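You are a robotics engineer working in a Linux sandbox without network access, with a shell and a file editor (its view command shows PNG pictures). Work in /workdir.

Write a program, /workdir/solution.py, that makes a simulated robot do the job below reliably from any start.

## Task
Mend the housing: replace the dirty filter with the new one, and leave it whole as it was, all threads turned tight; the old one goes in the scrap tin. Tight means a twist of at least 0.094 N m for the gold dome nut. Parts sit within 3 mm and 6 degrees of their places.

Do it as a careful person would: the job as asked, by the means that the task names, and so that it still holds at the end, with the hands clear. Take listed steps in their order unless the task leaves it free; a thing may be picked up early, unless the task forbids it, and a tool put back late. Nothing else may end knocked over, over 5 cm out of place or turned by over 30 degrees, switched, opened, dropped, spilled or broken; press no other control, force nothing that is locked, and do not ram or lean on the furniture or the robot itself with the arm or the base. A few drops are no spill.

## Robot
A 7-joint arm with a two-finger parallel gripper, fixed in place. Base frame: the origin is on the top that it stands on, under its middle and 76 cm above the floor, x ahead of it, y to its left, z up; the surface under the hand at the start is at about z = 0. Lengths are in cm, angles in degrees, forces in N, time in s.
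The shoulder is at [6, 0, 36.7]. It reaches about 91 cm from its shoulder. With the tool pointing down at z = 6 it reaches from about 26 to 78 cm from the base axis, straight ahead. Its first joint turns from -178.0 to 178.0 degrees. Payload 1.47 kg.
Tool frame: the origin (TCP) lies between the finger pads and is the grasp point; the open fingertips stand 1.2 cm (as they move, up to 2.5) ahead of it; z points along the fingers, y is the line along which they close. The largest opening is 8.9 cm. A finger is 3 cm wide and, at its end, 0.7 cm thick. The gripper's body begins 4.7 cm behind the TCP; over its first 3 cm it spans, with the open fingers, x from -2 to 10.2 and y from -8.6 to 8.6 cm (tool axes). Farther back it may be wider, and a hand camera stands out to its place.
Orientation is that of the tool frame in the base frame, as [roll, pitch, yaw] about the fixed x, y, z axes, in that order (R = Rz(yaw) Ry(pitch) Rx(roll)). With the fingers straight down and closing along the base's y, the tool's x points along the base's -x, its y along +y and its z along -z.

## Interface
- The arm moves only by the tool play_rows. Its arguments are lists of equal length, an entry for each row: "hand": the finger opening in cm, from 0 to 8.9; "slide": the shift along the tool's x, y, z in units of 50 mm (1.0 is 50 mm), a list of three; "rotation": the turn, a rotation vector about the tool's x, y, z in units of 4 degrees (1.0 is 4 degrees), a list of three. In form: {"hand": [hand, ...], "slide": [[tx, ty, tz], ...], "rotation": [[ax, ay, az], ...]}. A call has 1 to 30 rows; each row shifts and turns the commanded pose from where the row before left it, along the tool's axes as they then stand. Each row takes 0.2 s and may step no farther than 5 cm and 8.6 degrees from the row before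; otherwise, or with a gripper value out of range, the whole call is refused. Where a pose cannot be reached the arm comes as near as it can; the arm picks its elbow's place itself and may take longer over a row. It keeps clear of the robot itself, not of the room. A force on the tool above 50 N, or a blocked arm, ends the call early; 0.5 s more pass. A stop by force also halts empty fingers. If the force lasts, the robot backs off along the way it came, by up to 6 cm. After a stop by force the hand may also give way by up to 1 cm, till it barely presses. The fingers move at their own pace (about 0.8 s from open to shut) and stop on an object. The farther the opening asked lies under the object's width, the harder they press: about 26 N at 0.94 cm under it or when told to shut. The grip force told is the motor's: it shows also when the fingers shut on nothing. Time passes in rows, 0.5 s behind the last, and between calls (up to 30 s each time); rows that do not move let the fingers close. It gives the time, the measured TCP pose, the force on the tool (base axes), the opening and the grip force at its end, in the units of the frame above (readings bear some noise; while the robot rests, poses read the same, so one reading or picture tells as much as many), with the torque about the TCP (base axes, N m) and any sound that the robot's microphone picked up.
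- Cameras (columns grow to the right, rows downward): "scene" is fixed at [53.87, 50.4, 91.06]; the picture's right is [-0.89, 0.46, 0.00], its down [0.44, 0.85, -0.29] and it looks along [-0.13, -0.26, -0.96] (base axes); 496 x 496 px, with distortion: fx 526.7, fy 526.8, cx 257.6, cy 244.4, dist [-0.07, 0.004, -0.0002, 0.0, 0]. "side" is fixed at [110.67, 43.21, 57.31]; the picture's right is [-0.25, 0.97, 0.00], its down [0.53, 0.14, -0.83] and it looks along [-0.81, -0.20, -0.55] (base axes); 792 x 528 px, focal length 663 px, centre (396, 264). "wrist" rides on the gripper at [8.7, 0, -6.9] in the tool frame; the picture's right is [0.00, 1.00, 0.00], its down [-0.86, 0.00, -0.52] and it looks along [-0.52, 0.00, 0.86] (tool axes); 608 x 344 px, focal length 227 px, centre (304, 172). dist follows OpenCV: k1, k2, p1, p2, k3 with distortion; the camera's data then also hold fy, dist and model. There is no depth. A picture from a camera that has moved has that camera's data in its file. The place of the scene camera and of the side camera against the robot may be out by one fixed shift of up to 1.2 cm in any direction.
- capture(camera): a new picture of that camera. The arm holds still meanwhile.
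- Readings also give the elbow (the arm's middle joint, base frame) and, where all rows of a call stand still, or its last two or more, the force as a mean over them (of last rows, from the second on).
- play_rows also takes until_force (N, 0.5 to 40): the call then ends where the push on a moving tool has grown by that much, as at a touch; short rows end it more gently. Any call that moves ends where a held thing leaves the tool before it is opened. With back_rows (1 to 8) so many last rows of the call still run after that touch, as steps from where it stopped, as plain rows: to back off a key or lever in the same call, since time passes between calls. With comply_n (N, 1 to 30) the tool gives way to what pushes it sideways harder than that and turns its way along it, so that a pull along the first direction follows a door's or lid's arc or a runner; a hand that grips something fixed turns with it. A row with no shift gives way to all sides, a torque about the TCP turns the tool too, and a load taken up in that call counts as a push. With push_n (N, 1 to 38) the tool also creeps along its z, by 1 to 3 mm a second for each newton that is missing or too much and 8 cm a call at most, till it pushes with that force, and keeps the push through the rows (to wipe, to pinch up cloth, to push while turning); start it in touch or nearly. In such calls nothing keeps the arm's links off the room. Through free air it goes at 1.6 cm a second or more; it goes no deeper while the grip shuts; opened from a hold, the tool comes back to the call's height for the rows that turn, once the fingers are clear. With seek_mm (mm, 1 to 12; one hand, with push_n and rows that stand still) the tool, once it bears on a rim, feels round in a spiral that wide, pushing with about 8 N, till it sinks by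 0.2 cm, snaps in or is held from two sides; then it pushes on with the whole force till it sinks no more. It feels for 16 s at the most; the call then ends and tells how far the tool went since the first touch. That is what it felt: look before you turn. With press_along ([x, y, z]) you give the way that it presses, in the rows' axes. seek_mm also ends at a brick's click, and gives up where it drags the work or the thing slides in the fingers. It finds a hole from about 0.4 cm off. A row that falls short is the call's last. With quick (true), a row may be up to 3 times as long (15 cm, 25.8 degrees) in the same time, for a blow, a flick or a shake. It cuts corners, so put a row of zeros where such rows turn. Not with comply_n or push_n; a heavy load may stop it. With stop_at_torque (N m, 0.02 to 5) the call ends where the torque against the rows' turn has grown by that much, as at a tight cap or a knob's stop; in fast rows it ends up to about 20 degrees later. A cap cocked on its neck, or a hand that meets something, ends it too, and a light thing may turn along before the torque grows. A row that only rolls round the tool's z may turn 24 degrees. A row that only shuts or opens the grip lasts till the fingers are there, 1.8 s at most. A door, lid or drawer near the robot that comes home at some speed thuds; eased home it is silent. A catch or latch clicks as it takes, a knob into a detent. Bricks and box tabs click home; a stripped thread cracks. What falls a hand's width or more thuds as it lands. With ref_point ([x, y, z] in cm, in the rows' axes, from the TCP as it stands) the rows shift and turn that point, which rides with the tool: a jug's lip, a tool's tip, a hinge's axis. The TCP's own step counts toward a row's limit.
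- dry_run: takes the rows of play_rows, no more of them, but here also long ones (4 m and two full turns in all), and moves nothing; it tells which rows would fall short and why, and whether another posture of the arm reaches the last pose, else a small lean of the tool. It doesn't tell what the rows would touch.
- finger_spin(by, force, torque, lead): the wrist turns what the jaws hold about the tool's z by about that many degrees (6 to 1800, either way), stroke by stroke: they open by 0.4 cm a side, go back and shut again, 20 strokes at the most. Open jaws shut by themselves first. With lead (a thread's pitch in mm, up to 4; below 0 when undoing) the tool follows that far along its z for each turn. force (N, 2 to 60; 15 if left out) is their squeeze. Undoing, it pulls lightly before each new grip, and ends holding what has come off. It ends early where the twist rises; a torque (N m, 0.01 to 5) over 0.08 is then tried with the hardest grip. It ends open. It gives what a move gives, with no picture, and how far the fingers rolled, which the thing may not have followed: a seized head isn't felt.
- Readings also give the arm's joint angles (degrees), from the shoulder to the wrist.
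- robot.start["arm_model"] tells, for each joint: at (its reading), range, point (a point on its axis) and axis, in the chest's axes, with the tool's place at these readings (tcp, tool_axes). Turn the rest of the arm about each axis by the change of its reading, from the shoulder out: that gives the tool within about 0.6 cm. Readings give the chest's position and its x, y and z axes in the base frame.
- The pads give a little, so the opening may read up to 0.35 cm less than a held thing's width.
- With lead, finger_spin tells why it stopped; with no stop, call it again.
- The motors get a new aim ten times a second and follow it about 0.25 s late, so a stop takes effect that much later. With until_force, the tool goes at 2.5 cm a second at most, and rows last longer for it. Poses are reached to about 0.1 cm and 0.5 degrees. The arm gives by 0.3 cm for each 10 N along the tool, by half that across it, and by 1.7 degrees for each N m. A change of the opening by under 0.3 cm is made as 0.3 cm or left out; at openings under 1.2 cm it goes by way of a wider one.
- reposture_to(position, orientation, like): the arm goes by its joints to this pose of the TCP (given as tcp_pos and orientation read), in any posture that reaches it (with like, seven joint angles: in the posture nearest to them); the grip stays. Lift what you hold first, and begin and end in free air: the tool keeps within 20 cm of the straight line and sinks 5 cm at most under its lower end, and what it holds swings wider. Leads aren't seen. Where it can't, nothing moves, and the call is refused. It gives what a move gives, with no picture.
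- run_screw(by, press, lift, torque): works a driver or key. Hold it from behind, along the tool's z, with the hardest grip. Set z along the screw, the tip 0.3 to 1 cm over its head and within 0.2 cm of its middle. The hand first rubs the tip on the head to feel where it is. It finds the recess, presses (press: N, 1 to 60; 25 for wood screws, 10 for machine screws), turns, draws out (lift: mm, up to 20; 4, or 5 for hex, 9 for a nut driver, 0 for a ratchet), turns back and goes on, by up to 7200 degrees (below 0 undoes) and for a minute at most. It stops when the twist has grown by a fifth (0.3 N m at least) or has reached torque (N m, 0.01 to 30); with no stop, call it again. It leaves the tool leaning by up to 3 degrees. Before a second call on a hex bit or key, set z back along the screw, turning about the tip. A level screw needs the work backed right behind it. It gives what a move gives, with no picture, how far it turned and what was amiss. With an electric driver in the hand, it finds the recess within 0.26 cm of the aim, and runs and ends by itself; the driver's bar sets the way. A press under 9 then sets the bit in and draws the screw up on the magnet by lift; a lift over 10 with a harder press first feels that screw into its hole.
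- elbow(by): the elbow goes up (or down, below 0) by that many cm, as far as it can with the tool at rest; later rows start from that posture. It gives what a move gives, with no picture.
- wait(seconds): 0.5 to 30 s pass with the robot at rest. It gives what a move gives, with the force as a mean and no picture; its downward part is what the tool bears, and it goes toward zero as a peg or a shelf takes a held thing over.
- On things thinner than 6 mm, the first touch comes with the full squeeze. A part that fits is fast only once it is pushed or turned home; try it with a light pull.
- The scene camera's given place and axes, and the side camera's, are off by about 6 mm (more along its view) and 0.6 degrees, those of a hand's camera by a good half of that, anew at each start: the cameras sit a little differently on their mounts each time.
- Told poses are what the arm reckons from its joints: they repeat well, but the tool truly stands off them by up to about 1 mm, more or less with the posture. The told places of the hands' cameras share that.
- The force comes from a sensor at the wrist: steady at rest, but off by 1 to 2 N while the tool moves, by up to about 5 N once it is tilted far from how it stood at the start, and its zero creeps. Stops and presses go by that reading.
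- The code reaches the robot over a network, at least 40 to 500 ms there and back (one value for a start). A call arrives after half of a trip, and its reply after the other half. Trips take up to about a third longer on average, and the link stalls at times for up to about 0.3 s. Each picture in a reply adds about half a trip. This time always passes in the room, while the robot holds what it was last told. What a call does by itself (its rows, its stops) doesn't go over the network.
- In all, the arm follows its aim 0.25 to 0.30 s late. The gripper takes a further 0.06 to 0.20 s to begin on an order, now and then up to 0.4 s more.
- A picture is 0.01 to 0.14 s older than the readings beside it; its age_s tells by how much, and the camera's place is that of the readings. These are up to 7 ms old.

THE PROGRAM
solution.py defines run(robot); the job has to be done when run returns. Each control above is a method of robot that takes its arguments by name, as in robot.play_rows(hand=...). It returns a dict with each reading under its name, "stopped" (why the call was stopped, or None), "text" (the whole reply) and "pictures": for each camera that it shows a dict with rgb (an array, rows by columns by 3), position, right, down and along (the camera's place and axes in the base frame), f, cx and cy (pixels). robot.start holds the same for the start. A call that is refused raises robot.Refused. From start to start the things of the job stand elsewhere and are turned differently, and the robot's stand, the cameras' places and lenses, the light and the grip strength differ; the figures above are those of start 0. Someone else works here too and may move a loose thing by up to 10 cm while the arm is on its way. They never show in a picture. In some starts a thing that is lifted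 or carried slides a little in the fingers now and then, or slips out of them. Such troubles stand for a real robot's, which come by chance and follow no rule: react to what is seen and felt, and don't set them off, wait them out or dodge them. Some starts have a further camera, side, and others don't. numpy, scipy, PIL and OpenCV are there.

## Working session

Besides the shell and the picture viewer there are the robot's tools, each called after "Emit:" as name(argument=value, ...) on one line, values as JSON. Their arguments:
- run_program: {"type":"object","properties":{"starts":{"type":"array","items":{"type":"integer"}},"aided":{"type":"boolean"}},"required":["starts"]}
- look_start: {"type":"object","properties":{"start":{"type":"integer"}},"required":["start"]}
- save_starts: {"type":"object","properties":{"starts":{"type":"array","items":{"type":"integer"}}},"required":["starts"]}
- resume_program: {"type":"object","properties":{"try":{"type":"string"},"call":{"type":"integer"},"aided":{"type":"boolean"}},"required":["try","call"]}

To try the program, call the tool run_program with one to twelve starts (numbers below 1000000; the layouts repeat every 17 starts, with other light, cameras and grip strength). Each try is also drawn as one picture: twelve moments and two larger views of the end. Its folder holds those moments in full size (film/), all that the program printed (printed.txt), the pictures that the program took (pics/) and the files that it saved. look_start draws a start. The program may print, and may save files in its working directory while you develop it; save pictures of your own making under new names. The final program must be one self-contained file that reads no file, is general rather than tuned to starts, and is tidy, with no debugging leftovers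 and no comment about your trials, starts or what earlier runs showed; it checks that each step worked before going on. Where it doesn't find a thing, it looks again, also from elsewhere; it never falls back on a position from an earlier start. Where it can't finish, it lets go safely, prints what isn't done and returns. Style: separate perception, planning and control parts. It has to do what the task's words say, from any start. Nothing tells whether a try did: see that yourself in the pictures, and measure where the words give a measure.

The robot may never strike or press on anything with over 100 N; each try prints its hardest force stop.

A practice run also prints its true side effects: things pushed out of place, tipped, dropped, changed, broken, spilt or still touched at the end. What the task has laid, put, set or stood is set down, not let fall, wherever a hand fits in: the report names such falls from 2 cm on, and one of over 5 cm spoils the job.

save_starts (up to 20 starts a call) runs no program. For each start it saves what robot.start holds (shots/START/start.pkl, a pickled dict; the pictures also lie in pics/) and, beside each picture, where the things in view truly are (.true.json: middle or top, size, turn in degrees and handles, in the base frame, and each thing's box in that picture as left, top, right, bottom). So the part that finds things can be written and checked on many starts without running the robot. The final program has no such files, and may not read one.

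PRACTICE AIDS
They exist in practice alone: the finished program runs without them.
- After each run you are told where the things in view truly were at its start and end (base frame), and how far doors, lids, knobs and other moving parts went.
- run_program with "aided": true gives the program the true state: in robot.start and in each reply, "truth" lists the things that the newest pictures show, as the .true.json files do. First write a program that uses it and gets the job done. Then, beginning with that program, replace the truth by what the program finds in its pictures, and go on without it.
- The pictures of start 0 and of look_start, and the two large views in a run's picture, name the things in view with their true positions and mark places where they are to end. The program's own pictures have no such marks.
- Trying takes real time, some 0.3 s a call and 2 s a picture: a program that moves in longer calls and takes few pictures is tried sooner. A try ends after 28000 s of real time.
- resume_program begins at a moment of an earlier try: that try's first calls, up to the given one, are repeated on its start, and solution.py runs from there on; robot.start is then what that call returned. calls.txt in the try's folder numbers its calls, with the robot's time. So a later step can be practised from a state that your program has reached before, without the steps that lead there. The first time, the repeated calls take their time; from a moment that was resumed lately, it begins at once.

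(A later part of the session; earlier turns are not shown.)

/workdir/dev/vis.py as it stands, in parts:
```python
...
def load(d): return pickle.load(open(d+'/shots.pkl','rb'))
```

```bash
cd /workdir; ls; ls dev runs; cat dev/base.py dev/pre.py dev/e12.py dev/vis.py dev/sheet.py
```

```text
dev
pics
runs
shots
solution.py
start0
v
dev:
base.py
diff.py
e1.py
e10.py
e11.py
e12.py
e13.py
e2.py
e3.py
e4.py
e5.py
e6.py
e7.py
e8.py
e9.py
pre.py
sheet.py
vis.py

runs:
002_start4
003_start4
004_start4
005_start4
006_start4
007_start4
008_start4
009_start4
010_start4
011_start4
012_start4
013_start0
013_start1
013_start10
013_start12
013_start2
013_start3
013_start5
013_start7
014_start7
015_start18
015_start19
015_start23
015_start25
015_start26
015_start28
016_start35
016_start38
016_start40
016_start42
016_start49
016_start50
016_start52
016_start55
import numpy as np, cv2, pickle
from scipy.spatial.transform import Rotation as Rot
from scipy.optimize import least_squares
def rpy(o): return Rot.from_euler('xyz',o,degrees=True).as_matrix()
def down(yaw): return Rot.from_euler('z',yaw,degrees=True).as_matrix()@np.diag([-1.,1,-1])
def tr(rep,*names):
    print('   T',' ; '.join(f"{t['name'][-8:]} {t.get('centre')} y{t.get('yaw')} t{t.get('tilt')}" for t in rep['truth'] if any(n in t['name'] for n in names)))
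def extra(r):
    print('   >>',' | '.join(l for l in r['text'].split('\n') if l.split(':')[0] not in ('t','tcp_pos','orientation','wrist_force','ft_torque','width','grasp_force','joint angles','elbow','chest position','chest axes')))
class Arm:
    def __init__(s,robot):
        s.r=robot; s.last=robot.start; s.sync(); s.h=8.9; s.model=robot.start.get('arm_model'); s.verbose=True
    def note(s,rep,tag=''):
        s.last=rep
        if s.verbose: print(tag,rep.get('t'),rep.get('tcp_pos'),rep.get('orientation'),'F',rep.get('wrist_force'),'w',rep.get('width'),'g',rep.get('grasp_force'),(rep.get('stopped') or '')[:50],'J',[round(j) for j in rep.get('joint angles')])
        return rep
    def sync(s):
        s.p=np.array(s.last['tcp_pos'],float); s.R=rpy(s.last['orientation'])
        y=np.degrees(np.arctan2(-s.R[0,1],s.R[1,1])); g=np.degrees(np.arctan2(s.p[1],s.p[0]-6))-180-s.last['joint angles'][6]
        s.yaw=y+360*round((g-y)/360)
    def move(s,p=None,yaw=None,h=None,tilt=0,step=3.0,ang=8.0,hold=0,keep=False,**kw):
        p=s.p if p is None else np.array(p,float); yaw=s.yaw if yaw is None else yaw; h=s.h if h is None else h
        t0=Rot.from_matrix(down(s.yaw).T@s.R).as_rotvec(); t1=t0 if keep else np.radians([0,tilt,0])
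        n=int(max(1,np.ceil(np.linalg.norm(p-s.p)/step),np.ceil((abs(yaw-s.yaw)+np.degrees(np.linalg.norm(t1-t0)))/ang)))
        rows=[];Rc=s.R.copy();d=(p-s.p)/n
        for i in range(1,n+1):
            R=down(s.yaw+(yaw-s.yaw)*i/n)@Rot.from_rotvec(t0+(t1-t0)*i/n).as_matrix()
            rows.append((h,(Rc.T@d/5).tolist(),(np.degrees(Rot.from_matrix(Rc.T@R).as_rotvec())/4).tolist()));Rc=R
        rows+=[(h,[0,0,0],[0,0,0])]*hold
        for i in range(0,len(rows),30):
            c=rows[i:i+30]
            rep=s.r.play_rows(hand=[r[0] for r in c],slide=[r[1] for r in c],rotation=[r[2] for r in c],**kw)
            s.note(rep,'move')
            if 'out of reach' in rep['text']: extra(rep); raise RuntimeError('short')
            if rep['stopped']: break
        s.h=h
        if rep['stopped'] or 'push_n' in kw or 'comply_n' in kw: s.sync()
        else: s.p,s.R,s.yaw=p,R,yaw
        return rep
    def like(s,p,R):
        m=s.model; tg=np.array(p)-[0,0,36.7]
        def fk(q):
            P=np.array(m['tcp']);A=np.array(m['tool_axes']).T
            for i in range(6,-1,-1):
                Q=Rot.from_rotvec(np.array(m['axis'][i])*np.radians(q[i]-m['at'][i])).as_matrix(); o=np.array(m['point'][i])
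                P=o+Q@(P-o);A=Q@A
            return P,A
        az=np.degrees(np.arctan2(p[1],p[0]-6)); yaw=np.degrees(np.arctan2(-R[1,0],-R[0,0]))
        j7=(az-yaw)%360-180
        def res(q):
            P,A=fk(q); return np.r_[P-tg,20*Rot.from_matrix(A.T@R).as_rotvec(),q[2]*0.1]
        return least_squares(res,[az,0,0,140,0,35,j7]).x
    def repost(s,p=None,R=None):
        p=s.p if p is None else np.array(p,float); R=s.R if R is None else R
        q=s.like(p,R)
        rep=s.r.reposture_to(position=list(map(float,p)),orientation=Rot.from_matrix(R).as_euler('xyz',degrees=True).tolist(),like=q.tolist()); s.note(rep,'repost'); s.p,s.R=p,R; return rep
def T(rep,name):
    return [t for t in rep['truth'] if name in t['name']]
def setup(robot,h):
    a=Arm(robot); shots=[]; a.h=h
    a.model=pickle.load(open('/workdir/shots/4/start.pkl','rb'))['arm_model'] if a.model is None else a.model
    def shot(tag='',*names):
        rep=robot.capture(camera='wrist'); rep['tag']=tag; rep['tcp']=a.last; shots.append(rep)
        if names: tr(rep,*names)
        pickle.dump(shots,open('shots.pkl','wb')); return rep
    return a,shot
def run(robot):
    a,shot=setup(robot,8.9); a.verbose=False
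    log=open('log.txt','w')
    def say(*x): print(*x,file=log,flush=True)
    known={}
    def look(tag=''):
        s=shot(tag); out=[]
        for nm in ('nut','cap','new','dirty','scrap tin','cover'):
            L=T(s,nm)
            if L: known[nm]=L
            if nm not in ('scrap tin',): out+=[f"{nm} {t['centre']} y{t['yaw']:.0f} t{t['tilt']}" for t in L]
        say(tag,a.last['t'],a.last['tcp_pos'],round(a.yaw),a.last['width'],(a.last['stopped'] or '')[:40],'|',' ; '.join(out)); return s
    def get(nm,near=None):
        L=known[nm]
        if near is not None: L=sorted(L,key=lambda t:np.linalg.norm(np.array(t['centre'][:2])-near[:2]))
        return np.array(L[0]['centre']),L[0]['yaw']
    def at(p,z): return np.array([p[0],p[1],z])
    def hover(p,yaw,h=None):
        a.move(at(a.p,15),a.yaw-5 if a.yaw>0 else a.yaw+5 if a.yaw<-320 else a.yaw); a.move(at(p,15),yaw,h=h)
        if abs(a.last['joint angles'][2])>15: a.repost()
    def pick(nm,p,yaw,z,w,op):
        hover(p,yaw,op); look('over '+nm); p,_=get(nm,p); a.move(at(p,z+3)); look('near '+nm); p,_=get(nm,p); a.move(at(p,z+3)); a.move(at(p,z),until_force=5); a.move(h=w-1,hold=4); look('held '+nm)
        a.move(at(p,z+4),step=1); look('lift '+nm)
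    def put(nm,p,yaw,z,op):
        hover(p,yaw); look('carried '+nm); a.move(at(p,z+1.5)); a.move(at(p,z-1),until_force=3,step=0.25); a.move(h=op,hold=3); look('put '+nm)
    c=np.array(T(robot.start,'cap')[0]['centre'])
    a.move([a.p[0],a.p[1],36]); a.move(at(c+[6,2,0],36),-90); a.repost(); look('over'); a.move(at(c+[-4,2,0],26),-90); look('over')
    f,_=get('new'); ys=[y for y in (11,15,19,23,27) if abs(y-19+c[1]-f[1])>6]
    sgn=1 if f[1]<c[1] else -1
    spots=[c+[-9,sgn*8.5,0],c+[-13,sgn*8.5,0]]; capspot=c+[-14,sgn*2.5,0]
    if np.linalg.norm((capspot-f)[:2])<9: capspot=c+[23,-5.5,0]
    for k,dx in enumerate((-3.6,3.6)):
        hover(c+[dx,0,0],-210,2.6); look('over nut'); p,_=get('nut',c+[dx,0,0]); a.move(at(p,10.15))
        for i in range(4):
            r=robot.finger_spin(by=-1800,force=15,lead=-1.25); a.last=r; say(r['stopped'],r['fingers rolled'])
            if r['width']<1.6: break
        a.sync(); a.h=0.3; look('off'); a.move(a.p+[0,0,3],a.yaw-8); look('lift nut')
        put('nut',spots[k],-90,3.85,2.6)
    pick('cap',c,-180,8.3,5.2,7); put('cap',capspot,-180,3.7,7)
    pick('dirty',c,-180,8.4,3.8,5.5); put('dirty',get('scrap tin')[0],-180,7,5.5)
    pick('new',f,-180,6.6,3.8,5.5); hover(c,-180); look('x'); cc,cy=get('cover'); c=cc-6.2*np.array([-np.cos(np.radians(cy)),-np.sin(np.radians(cy)),0]); put('new',c+at(a.p,0)-at(get('new')[0],0),-180,8.4,5.5)
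    pick('cap',capspot,-180,3.7,5.2,7); hover(c,-180); look('x'); q,y=get('cap'); put('cap',c+at(a.p,0)-at(q,0),-180-((y-cy+90)%180-90),8.4,7)
    for k,dx in enumerate((-3.6,3.6)):
        pick('nut',spots[k],-90,3.9,1.3,2.6); hover(c+[dx,0,0],-90); look('carried nut'); cc,cy=get('cover'); st=cc+(dx-6.2)*np.array([-np.cos(np.radians(cy)),-np.sin(np.radians(cy)),0])
        st=st+at(a.p,0)-at(get('nut',a.p)[0],0); a.move(at(st,11.8)); a.move(at(st,10),until_force=3,step=0.1); look('on stud')
        for i in range(3):
            r=robot.finger_spin(by=1800,force=15,lead=1.25,torque=0.06); a.last=r; say(r['stopped'],r['fingers rolled'])
            if r['stopped']: break
        a.sync(); a.h=2.6; look('spun')
    hover(c,-180); look('end')
import numpy as np, cv2, pickle
def proj(pic,P):
    R=np.array([pic['right'],pic['down'],pic['along']]); q=(P-pic['position'])@R.T
    x=q[...,0]/q[...,2]; y=q[...,1]/q[...,2]
    if 'dist' in pic:
        k1,k2,p1,p2,k3=pic['dist']; r=x*x+y*y; g=1+r*(k1+r*(k2+r*k3)); x,y=x*g+2*p1*x*y+p2*(r+2*x*x),y*g+p1*(r+2*y*y)+2*p2*x*y
    return np.stack([pic['cx']+pic['f']*x,pic['cy']+pic.get('fy',pic['f'])*y],-1)
def ortho(pic,x0,x1,y0,y1,z,s):
    X,Y=np.meshgrid(np.arange(x0,x1,s),np.arange(y1,y0,-s)); uv=proj(pic,np.stack([X,Y,X*0+z],-1)).astype(np.float32)-0.5
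    return cv2.remap(pic['rgb'],uv[...,0],uv[...,1],cv2.INTER_CUBIC)[:,:,::-1].copy()
def load(d): return pickle.load(open(d+'/shots.pkl','rb'))
import pickle,cv2,numpy as np,sys
d=sys.argv[1]; idx=[int(i) for i in sys.argv[2].split(',')]; cols=int(sys.argv[3]); box=[int(i) for i in sys.argv[4].split(',')] if len(sys.argv)>4 else [0,0,608,344]; z=float(sys.argv[5]) if len(sys.argv)>5 else 1
S=pickle.load(open(d+'/shots.pkl','rb'))
ims=[]
for i in idx:
    im=S[i]['pictures']['wrist']['rgb'][box[1]:box[3],box[0]:box[2],::-1]
    im=cv2.resize(im,None,fx=z,fy=z,interpolation=cv2.INTER_CUBIC).copy(); cv2.putText(im,f"{i} {S[i].get('tag','')}",(3,15),0,0.5,(0,255,0),1); ims.append(im)
while len(ims)%cols: ims.append(np.zeros_like(ims[0]))
cv2.imwrite('v/a.png',np.vstack([np.hstack(ims[i:i+cols]) for i in range(0,len(ims),cols)]))
```

View /workdir/start0/pics/000_scene.png

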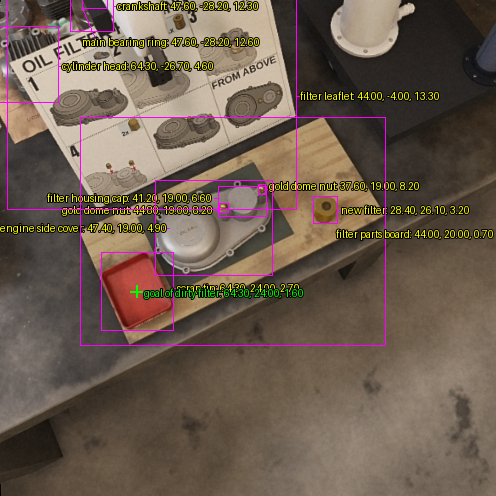

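View /workdir/start0/pics/000_wrist.png

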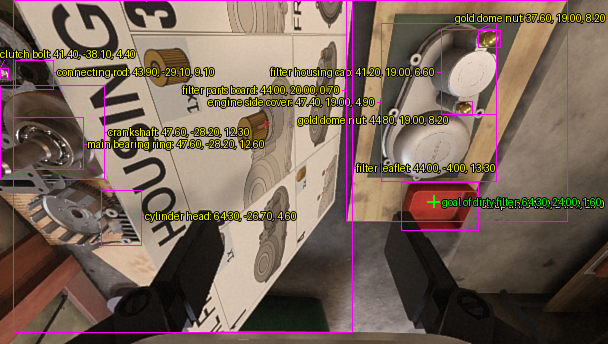

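```bash
cd /workdir; python3 - <<'E'
import pickle
for d in ('runs/013_start0','runs/015_start23'):
    S=pickle.load(open(d+'/shots.pkl','rb'))
    for i,s in enumerate(S): print(i,s['tag'],s['tcp']['tcp_pos'],s['tcp']['orientation'])
print(S[0]['pictures']['wrist'].keys())
for t in S[0]['truth']: print(t)
E
python3 dev/sheet.py runs/013_start0 0,1,2,4,6,8,10,12 2
```

```text
0 over [47.23, 20.97, 35.98] [179.8, 0.1, 89.9]
1 over [37.2, 20.98, 26.04] [179.6, 0.0, 89.9]
2 cal [45.22, 18.96, 14.97] [180.0, 0.1, 89.9]
3 cal [43.18, 19.0, 15.0] [-180.0, -0.1, 155.2]
4 cal [41.19, 18.98, 13.03] [-180.0, 0.3, 44.9]
5 cal [43.21, 18.99, 14.97] [-179.8, 0.1, 0.0]
6 cal [43.19, 19.0, 15.0] [180.0, 0.1, -45.2]
7 cal [44.19, 19.0, 15.05] [180.0, -0.1, -90.2]
8 cal [41.2, 18.99, 15.01] [-180.0, 0.1, -140.1]
9 cal [41.22, 18.96, 11.94] [-179.8, -0.1, 0.1]
10 cal [45.15, 18.96, 14.91] [179.8, -19.7, 0.0]
11 cal [45.14, 21.03, 14.95] [179.9, 20.0, 90.0]
12 cal [45.15, 23.01, 15.0] [-179.9, -20.3, 89.8]
13 cal [32.17, 19.0, 13.99] [179.9, 0.1, 89.8]
14 cal [29.18, 18.97, 13.92] [179.9, 0.0, -0.3]
15 shut [41.19, 18.96, 12.0] [179.9, -0.2, 30.1]
16 nut [37.54, 18.95, 10.16] [-179.7, 0.2, 30.2]
17  [37.57, 19.03, 10.16] [180.0, 0.2, 12.1]
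18  [37.56, 19.03, 10.16] [-179.9, 0.2, 12.1]
0 over [47.15, 21.02, 35.99] [-180.0, 0.0, 89.9]
1 over [37.2, 21.02, 26.01] [179.9, 0.0, 89.9]
2 over nut [37.64, 18.98, 14.98] [-179.8, 0.0, -30.1]
3 off [37.49, 18.96, 11.36] [-179.9, 0.5, -130.0]
4 lift nut [37.49, 18.9, 14.41] [180.0, -0.1, -138.0]
5 carried nut [32.21, 27.54, 15.0] [-179.9, 0.1, 90.1]
6 put nut [32.19, 27.47, 3.91] [-179.9, 0.1, 90.1]
7 over nut [44.8, 18.96, 14.98] [-179.8, 0.3, -30.2]
8 off [44.64, 18.92, 11.42] [-179.6, -0.4, -139.9]
9 lift nut [44.59, 18.93, 14.42] [179.9, -0.1, -147.7]
10 carried nut [28.17, 27.54, 15.02] [179.8, -0.1, 90.1]
11 put nut [28.21, 27.52, 3.92] [-179.8, 0.1, 90.1]
12 over cap [41.17, 18.99, 15.02] [-180.0, 0.4, -0.1]
13 near cap [40.94, 18.93, 11.2] [179.9, 0.5, -0.1]
14 held cap [40.97, 18.96, 8.25] [-180.0, 0.4, -0.1]
15 lift cap [40.98, 18.99, 12.25] [-180.0, 0.4, -0.1]
16 carried cap [64.23, 13.35, 14.81] [-180.0, 0.4, -0.1]
17 put cap [64.17, 13.4, 3.64] [-180.0, 0.4, -0.1]
18 over dirty [41.16, 19.09, 14.94] [180.0, 0.1, -0.1]
19 near dirty [41.01, 18.97, 11.39] [180.0, 0.3, 0.0]
20 held dirty [40.96, 18.93, 8.41] [180.0, 0.2, -0.1]
21 lift dirty [40.96, 18.91, 12.37] [180.0, 0.2, -0.1]
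22 carried dirty [64.34, 24.06, 14.99] [-179.9, -0.1, -0.1]
23 put dirty [64.25, 24.0, 6.98] [-179.9, -0.1, -0.1]
24 over new [24.18, 18.92, 15.0] [180.0, 0.1, -0.1]
25 near new [24.19, 18.91, 9.61] [180.0, 0.2, -0.1]
26 held new [24.16, 18.94, 6.59] [-179.9, 0.1, -0.1]
27 lift new [24.16, 18.86, 10.64] [180.0, 0.1, -0.1]
28 x [41.17, 18.99, 14.99] [180.0, 0.1, -0.1]
29 carried new [40.95, 18.95, 15.0] [-179.9, 0.1, -0.1]
30 put new [40.95, 18.95, 8.37] [180.0, 0.1, -0.1]
31 over cap [64.3, 13.53, 15.09] [-179.9, 0.2, -0.1]
32 near cap [64.27, 13.47, 6.83] [180.0, 0.1, -0.1]
33 held cap [64.25, 13.41, 3.72] [180.0, 0.0, -0.1]
34 lift cap [64.18, 13.44, 7.7] [180.0, 0.1, -0.1]
35 x [41.0, 18.91, 14.99] [180.0, 0.0, -0.1]
36 carried cap [41.12, 18.95, 15.03] [180.0, 0.0, 5.1]
37 put cap [41.13, 18.88, 8.44] [180.0, 0.1, 5.0]
38 over nut [32.19, 27.5, 14.98] [179.8, -0.2, 90.1]
39 near nut [32.17, 27.52, 6.86] [179.8, -0.1, 90.0]
40 held nut [32.23, 27.52, 3.85] [179.8, -0.2, 90.0]
41 lift nut [32.18, 27.51, 7.86] [179.8, -0.2, 89.9]
42 carried nut [37.41, 18.89, 15.0] [179.8, -0.2, 89.9]
43 on stud [37.38, 18.95, 10.81] [179.8, -0.2, 89.9]
44 spun [37.35, 18.79, 10.03] [179.3, 0.7, -93.9]
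45 over nut [28.21, 27.5, 14.98] [-179.9, -0.1, 90.3]
46 near nut [28.16, 27.53, 6.93] [-179.9, 0.0, 90.2]
47 held nut [28.12, 27.53, 3.93] [-179.9, -0.1, 90.1]
48 lift nut [28.14, 27.54, 7.92] [-179.9, -0.1, 90.1]
49 carried nut [44.61, 18.91, 15.02] [180.0, 0.2, 90.1]
50 on stud [44.47, 18.93, 10.75] [180.0, 0.2, 90.1]
51 spun [44.4, 18.82, 10.01] [-179.7, 0.7, -92.8]
52 end [41.04, 18.83, 14.98] [180.0, -0.2, 0.1]
dict_keys(['position', 'right', 'down', 'along', 'f', 'cx', 'cy', 'age_s', 'rgb'])
{'name': 'new filter', 'centre': [24.2, 18.9, 3.2], 'size': [3.8, 3.8, 4.0], 'yaw': -135.0, 'tilt': 0, 'foot_top_z': [1.2, 5.2]}
{'name': 'filter housing cap', 'centre': [41.2, 19.0, 6.6], 'size': [9.0, 5.2, 1.6], 'yaw': 180.0, 'tilt': 0, 'foot_top_z': [5.8, 7.5]}
{'name': 'gold dome nut', 'centre': [44.8, 19.0, 8.2], 'size': [1.3, 1.5, 1.6], 'yaw': 180.0, 'tilt': 0, 'foot_top_z': [7.4, 9.0]}
{'name': 'gold dome nut', 'centre': [37.6, 19.0, 8.2], 'size': [1.3, 1.5, 1.6], 'yaw': 180.0, 'tilt': 0, 'foot_top_z': [7.4, 9.0]}
{'name': 'scrap', 'top': [64.3, 24.0, 1.6], 'size': [8.4, 10.4], 'yaw': 180.0}
{'name': 'engine side cover', 'centre': [47.4, 19.0, 4.9], 'size': [22.5, 13.7, 6.9], 'yaw': 180.0, 'tilt': 0, 'foot_top_z': [1.4, 8.3]}
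{'name': 'filter parts board', 'centre': [44.0, 20.0, 0.7], 'size': [51.0, 23.0, 1.4], 'yaw': 180.0, 'tilt': 0, 'foot_top_z': [0.0, 1.4]}
{'name': 'filter leaflet', 'centre': [44.0, -4.0, 13.3], 'size': [42.0, 19.3, 26.5], 'yaw': 180.0, 'tilt': 0, 'foot_top_z': [0.0, 26.5]}
{'name': 'scrap tin', 'centre': [64.3, 24.0, 2.7], 'size': [9.0, 11.0, 3.0], 'yaw': 180.0, 'tilt': 0, 'foot_top_z': [1.2, 4.2]}
```

View /workdir/v/a.png

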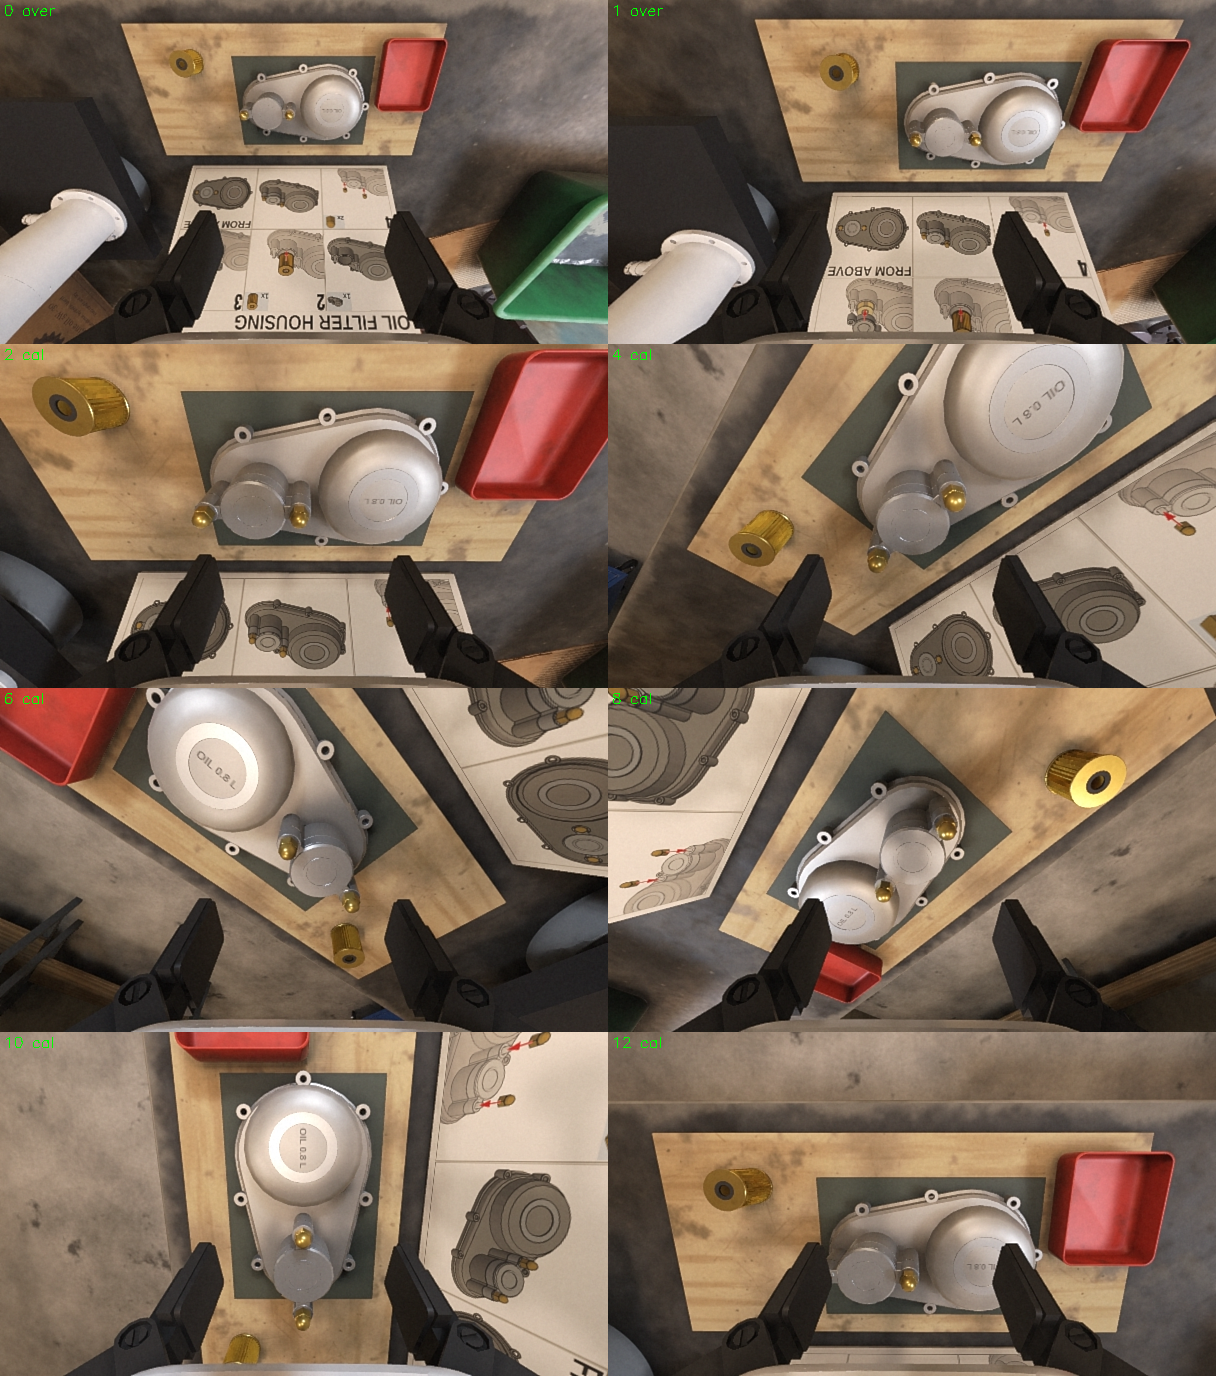

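```bash
cd /workdir; python3 dev/sheet.py runs/015_start23 2,4,12,15,18,21,24,27,31,35,38,42 3 104,20,504,344 1.2
```

```text
(no output)
```

View /workdir/v/a.png

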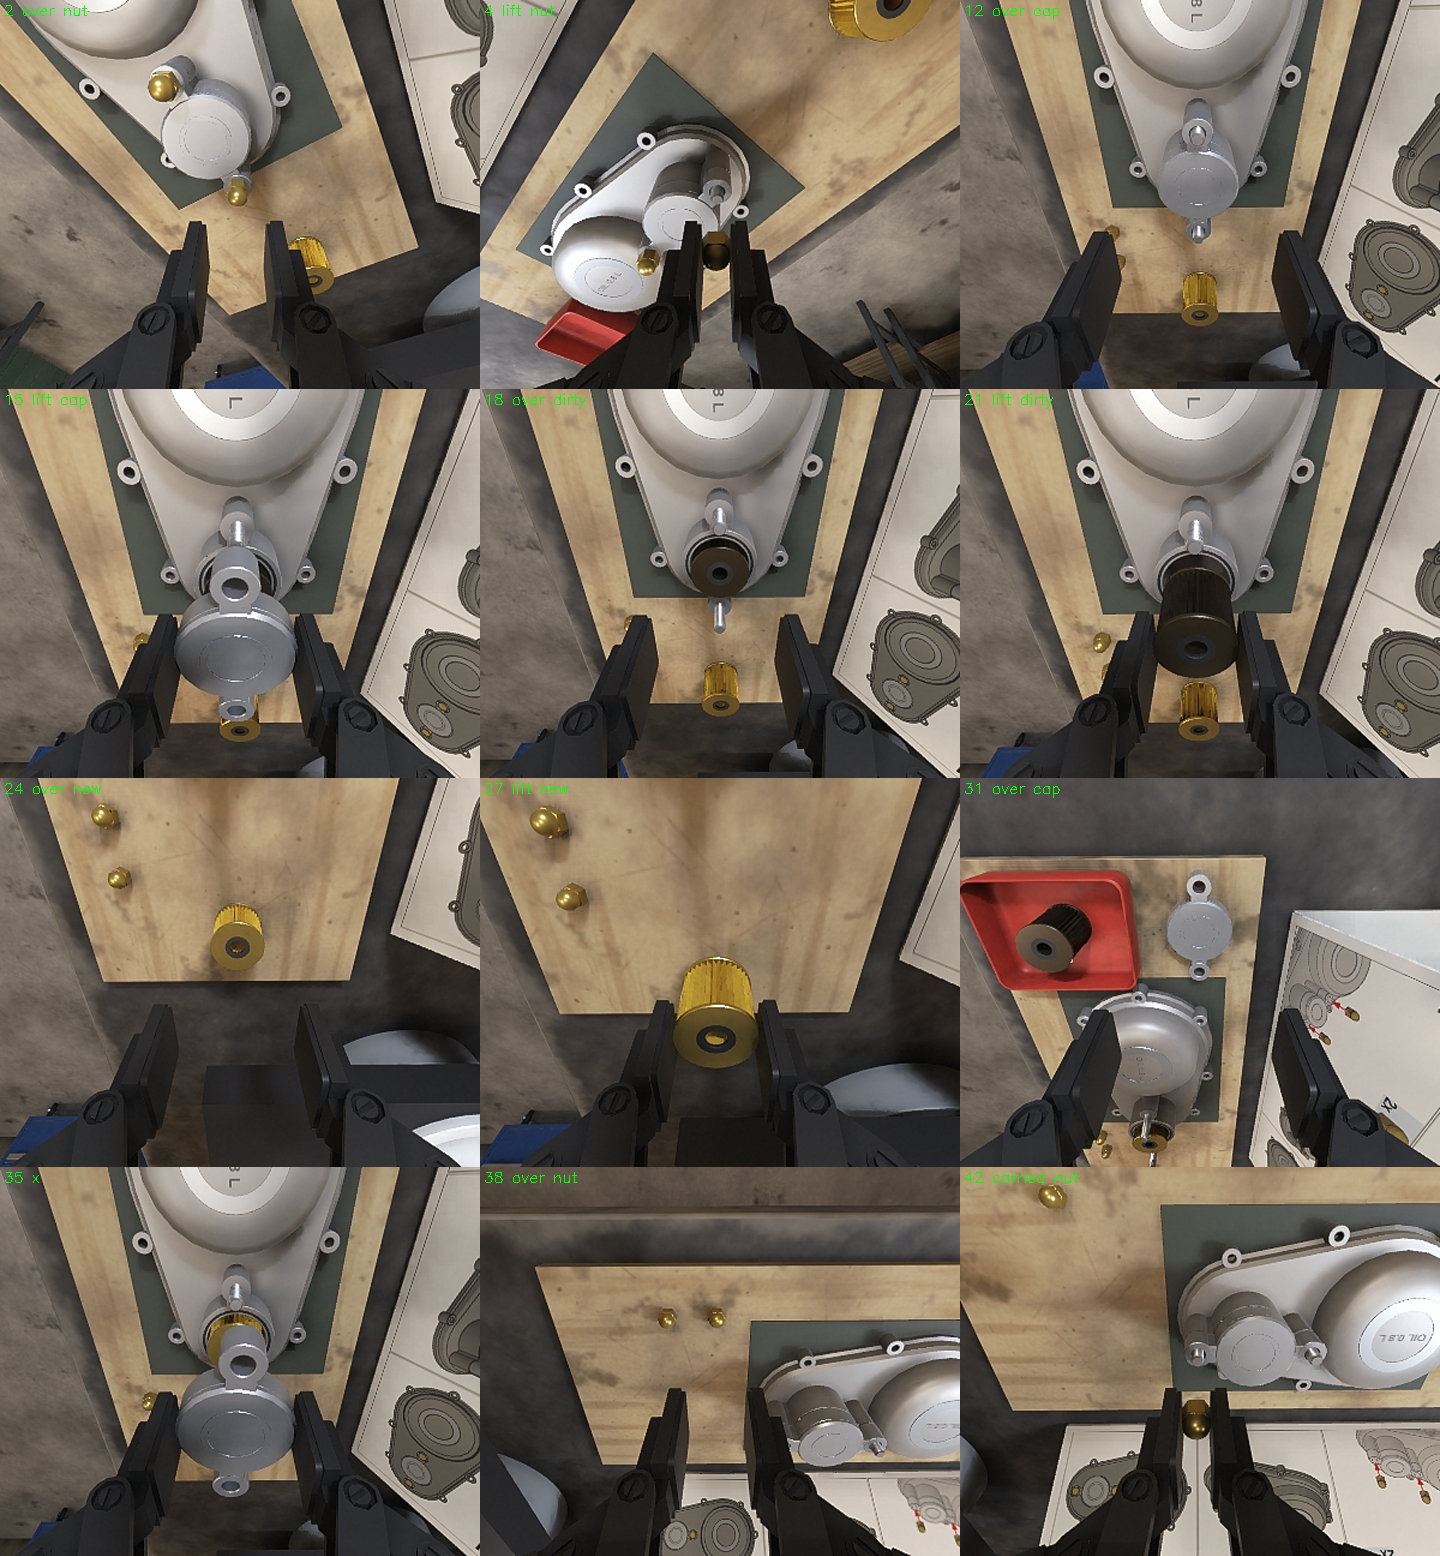

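```bash
cd /workdir; mkdir -p src; cat > dev/ba.py <<'E'
import numpy as np, cv2, pickle, sys
from scipy.spatial.transform import Rotation as Rot
from scipy.optimize import least_squares
B=np.array([(-1.1,4.85),(-1.1,-4.85),(5.9,6.2),(5.9,-6.2),(14,5.5),(14,-5.5),(16.8,0)]); BZ=2.7
def cam(pic,m):
    A=np.array([pic['right'],pic['down'],pic['along']]).T
    return np.array(pic['position'])+A@m[:3], A@Rot.from_rotvec(m[3:]).as_matrix()
def proj(pic,m,P):
    o,A=cam(pic,m); q=(P-o)@A
    return q[...,:2]/q[...,2:]*pic['f']+[pic['cx']-.5,pic['cy']-.5]
s=0.04
g=np.arange(-22,23)*s; r=np.hypot(*np.meshgrid(g,g))
def sm(x): return np.clip(x/0.08+0.5,0,1)
TP=(sm(r-0.33)*sm(0.66-r)).astype(np.float32); MK=(r<0.84).astype(np.float32)
def meas(pic,m,P,rng=0.8):
    uv=proj(pic,m,P)
    if not(12<uv[0]<596 and 12<uv[1]<332): return None
    n=int(rng/s)+22; gg=np.arange(-n,n+1)*s; X,Y=np.meshgrid(gg,gg)
    U=proj(pic,m,P+np.stack([X,Y,0*X],-1)).astype(np.float32)
    im=cv2.remap(pic['rgb'].astype(np.float32).mean(2),U[...,0],U[...,1],cv2.INTER_CUBIC)
    c=np.nan_to_num(cv2.matchTemplate(im,TP,cv2.TM_CCOEFF_NORMED,mask=MK),posinf=0,neginf=0)
    j,i=np.unravel_index(c.argmax(),c.shape)
    if c[j,i]<0.6 or min(i,j)==0 or max(i,j)==c.shape[0]-1: return None
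    pk=lambda a,b,d:0.5*(a-d)/(a-2*b+d)
    d=np.array([i+pk(*c[j,i-1:i+2]),j+pk(*c[j-1:j+2,i]),0])*s-[(n-22)*s]*2-0 if False else np.array([(i+pk(*c[j,i-1:i+2])-(n-22))*s,(j+pk(*c[j-1:j+2,i])-(n-22))*s,0])
    return proj(pic,m,P+d),c[j,i]
if __name__=='__main__':
  for st in (0,1,2,3,5,7,10,12):
    S=pickle.load(open(f'runs/013_start{st}/shots.pkl','rb'))[:16]
    c=np.array([t for t in S[0]['truth'] if 'cap' in t['name']][0]['centre']); c[2]=0
    m=np.zeros(6); P=np.c_[B,[BZ]*7]+c
    for it in range(3):
        O=[(k,b)+o for k,sh in enumerate(S) for b in range(7) for o in [meas(sh['pictures']['wrist'],m,P[b],0.9 if it==0 else 0.3)] if o]
        def res(x): return np.concatenate([proj(S[k]['pictures']['wrist'],x[:6],x[6:].reshape(7,3)[b])-uv for k,b,uv,_ in O])
        R=least_squares(res,np.r_[m,P.ravel()],loss='soft_l1',f_scale=0.3); m=R.x[:6];P=R.x[6:].reshape(7,3)
    e=R.fun.reshape(-1,2); e=np.hypot(*e.T)
    print(st,len(O),'med',np.median(e).round(2),'p90',np.percentile(e,90).round(2),'m',m[:3].round(2),np.degrees(m[3:]).round(2),'ncc',np.median([o[3] for o in O]).round(2))
    print('   ',(P-c).round(2).tolist())
  print(S[0]['pictures']['wrist']['right'],S[0]['pictures']['wrist']['position'])
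E
python3 dev/ba.py
```

```text
0 64 med 0.17 p90 0.36 m [ 0.    0.18 -0.65] [ 0.32 -0.18 -0.22] ncc 0.84
    [[-1.25, 4.85, 2.78], [-1.22, -4.8, 2.76], [5.73, 6.26, 2.8], [5.75, -6.18, 2.78], [13.95, 5.58, 2.82], [13.98, -5.48, 2.75], [16.74, 0.07, 2.9]]
1 68 med 0.15 p90 0.36 m [-0.44  0.    0.04] [-0.03  0.33  0.04] ncc 0.83
    [[-1.23, 4.86, 2.7], [-1.22, -4.82, 2.68], [5.76, 6.26, 2.73], [5.77, -6.19, 2.72], [13.97, 5.56, 2.75], [13.99, -5.48, 2.74], [16.8, 0.05, 2.71]]
2 65 med 0.19 p90 0.44 m [ 0.07 -0.11  0.28] [-0.33  0.05  0.21] ncc 0.83
    [[-1.21, 4.82, 2.81], [-1.2, -4.82, 2.79], [5.76, 6.21, 2.83], [5.77, -6.19, 2.8], [13.97, 5.51, 2.79], [13.95, -5.51, 2.86], [16.81, -0.03, 2.69]]
3 65 med 0.13 p90 0.29 m [0.04 0.09 0.62] [-0.06 -0.11  0.15] ncc 0.81
    [[-1.09, 4.84, 2.75], [-1.09, -4.82, 2.73], [5.9, 6.23, 2.79], [5.9, -6.21, 2.75], [14.11, 5.52, 2.79], [14.11, -5.52, 2.74], [16.93, 0.0, 2.75]]
5 65 med 0.22 p90 0.38 m [ 0.28 -0.21 -0.07] [-0.16 -0.06  0.01] ncc 0.81
    [[-1.28, 4.79, 2.55], [-1.28, -4.87, 2.52], [5.7, 6.17, 2.57], [5.7, -6.25, 2.54], [13.91, 5.47, 2.54], [13.9, -5.57, 2.57], [16.72, -0.05, 2.48]]
7 65 med 0.21 p90 0.42 m [ 0.28 -0.22  0.45] [-0.43  0.08  0.29] ncc 0.83
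    [[-1.31, 4.84, 2.71], [-1.27, -4.83, 2.67], [5.68, 6.26, 2.72], [5.73, -6.19, 2.69], [13.92, 5.59, 2.71], [13.94, -5.47, 2.73], [16.68, 0.09, 2.8]]
10 67 med 0.13 p90 0.23 m [-0.21 -0.26 -0.94] [ 0.15 -0.21 -0.11] ncc 0.84
    [[-1.24, 4.79, 2.75], [-1.24, -4.87, 2.72], [5.75, 6.18, 2.77], [5.75, -6.25, 2.76], [13.97, 5.48, 2.76], [13.95, -5.56, 2.78], [16.76, -0.05, 2.77]]
12 66 med 0.2 p90 0.31 m [-0.08  0.05  0.23] [-0.15  0.49 -0.22] ncc 0.84
    [[-1.3, 4.85, 2.7], [-1.29, -4.8, 2.73], [5.7, 6.24, 2.73], [5.69, -6.19, 2.73], [13.9, 5.54, 2.72], [13.88, -5.5, 2.72], [16.72, 0.01, 2.66]]
[ 1.     -0.003  -0.0037] [57.19 39.76 42.83]
```

```bash
cd /workdir; python3 - <<'E'
import pickle,cv2,numpy as np
S=pickle.load(open('runs/015_start23/shots.pkl','rb'))
def crop(i,cx,cy,w,z): 
    im=S[i]['pictures']['wrist']['rgb'][cy-w:cy+w,cx-w:cx+w,::-1]; return cv2.resize(im,(480,480),interpolation=cv2.INTER_CUBIC)
ims=[crop(15,302,222,85,3),crop(32,302,180,85,3),crop(35,302,230,85,3),crop(27,300,215,60,3),crop(39,302,180,25,3),crop(42,302,228,28,3)]
cv2.imwrite('v/a.png',np.vstack([np.hstack(ims[:3]),np.hstack(ims[3:])]))
E
```

```text
(no output)
```

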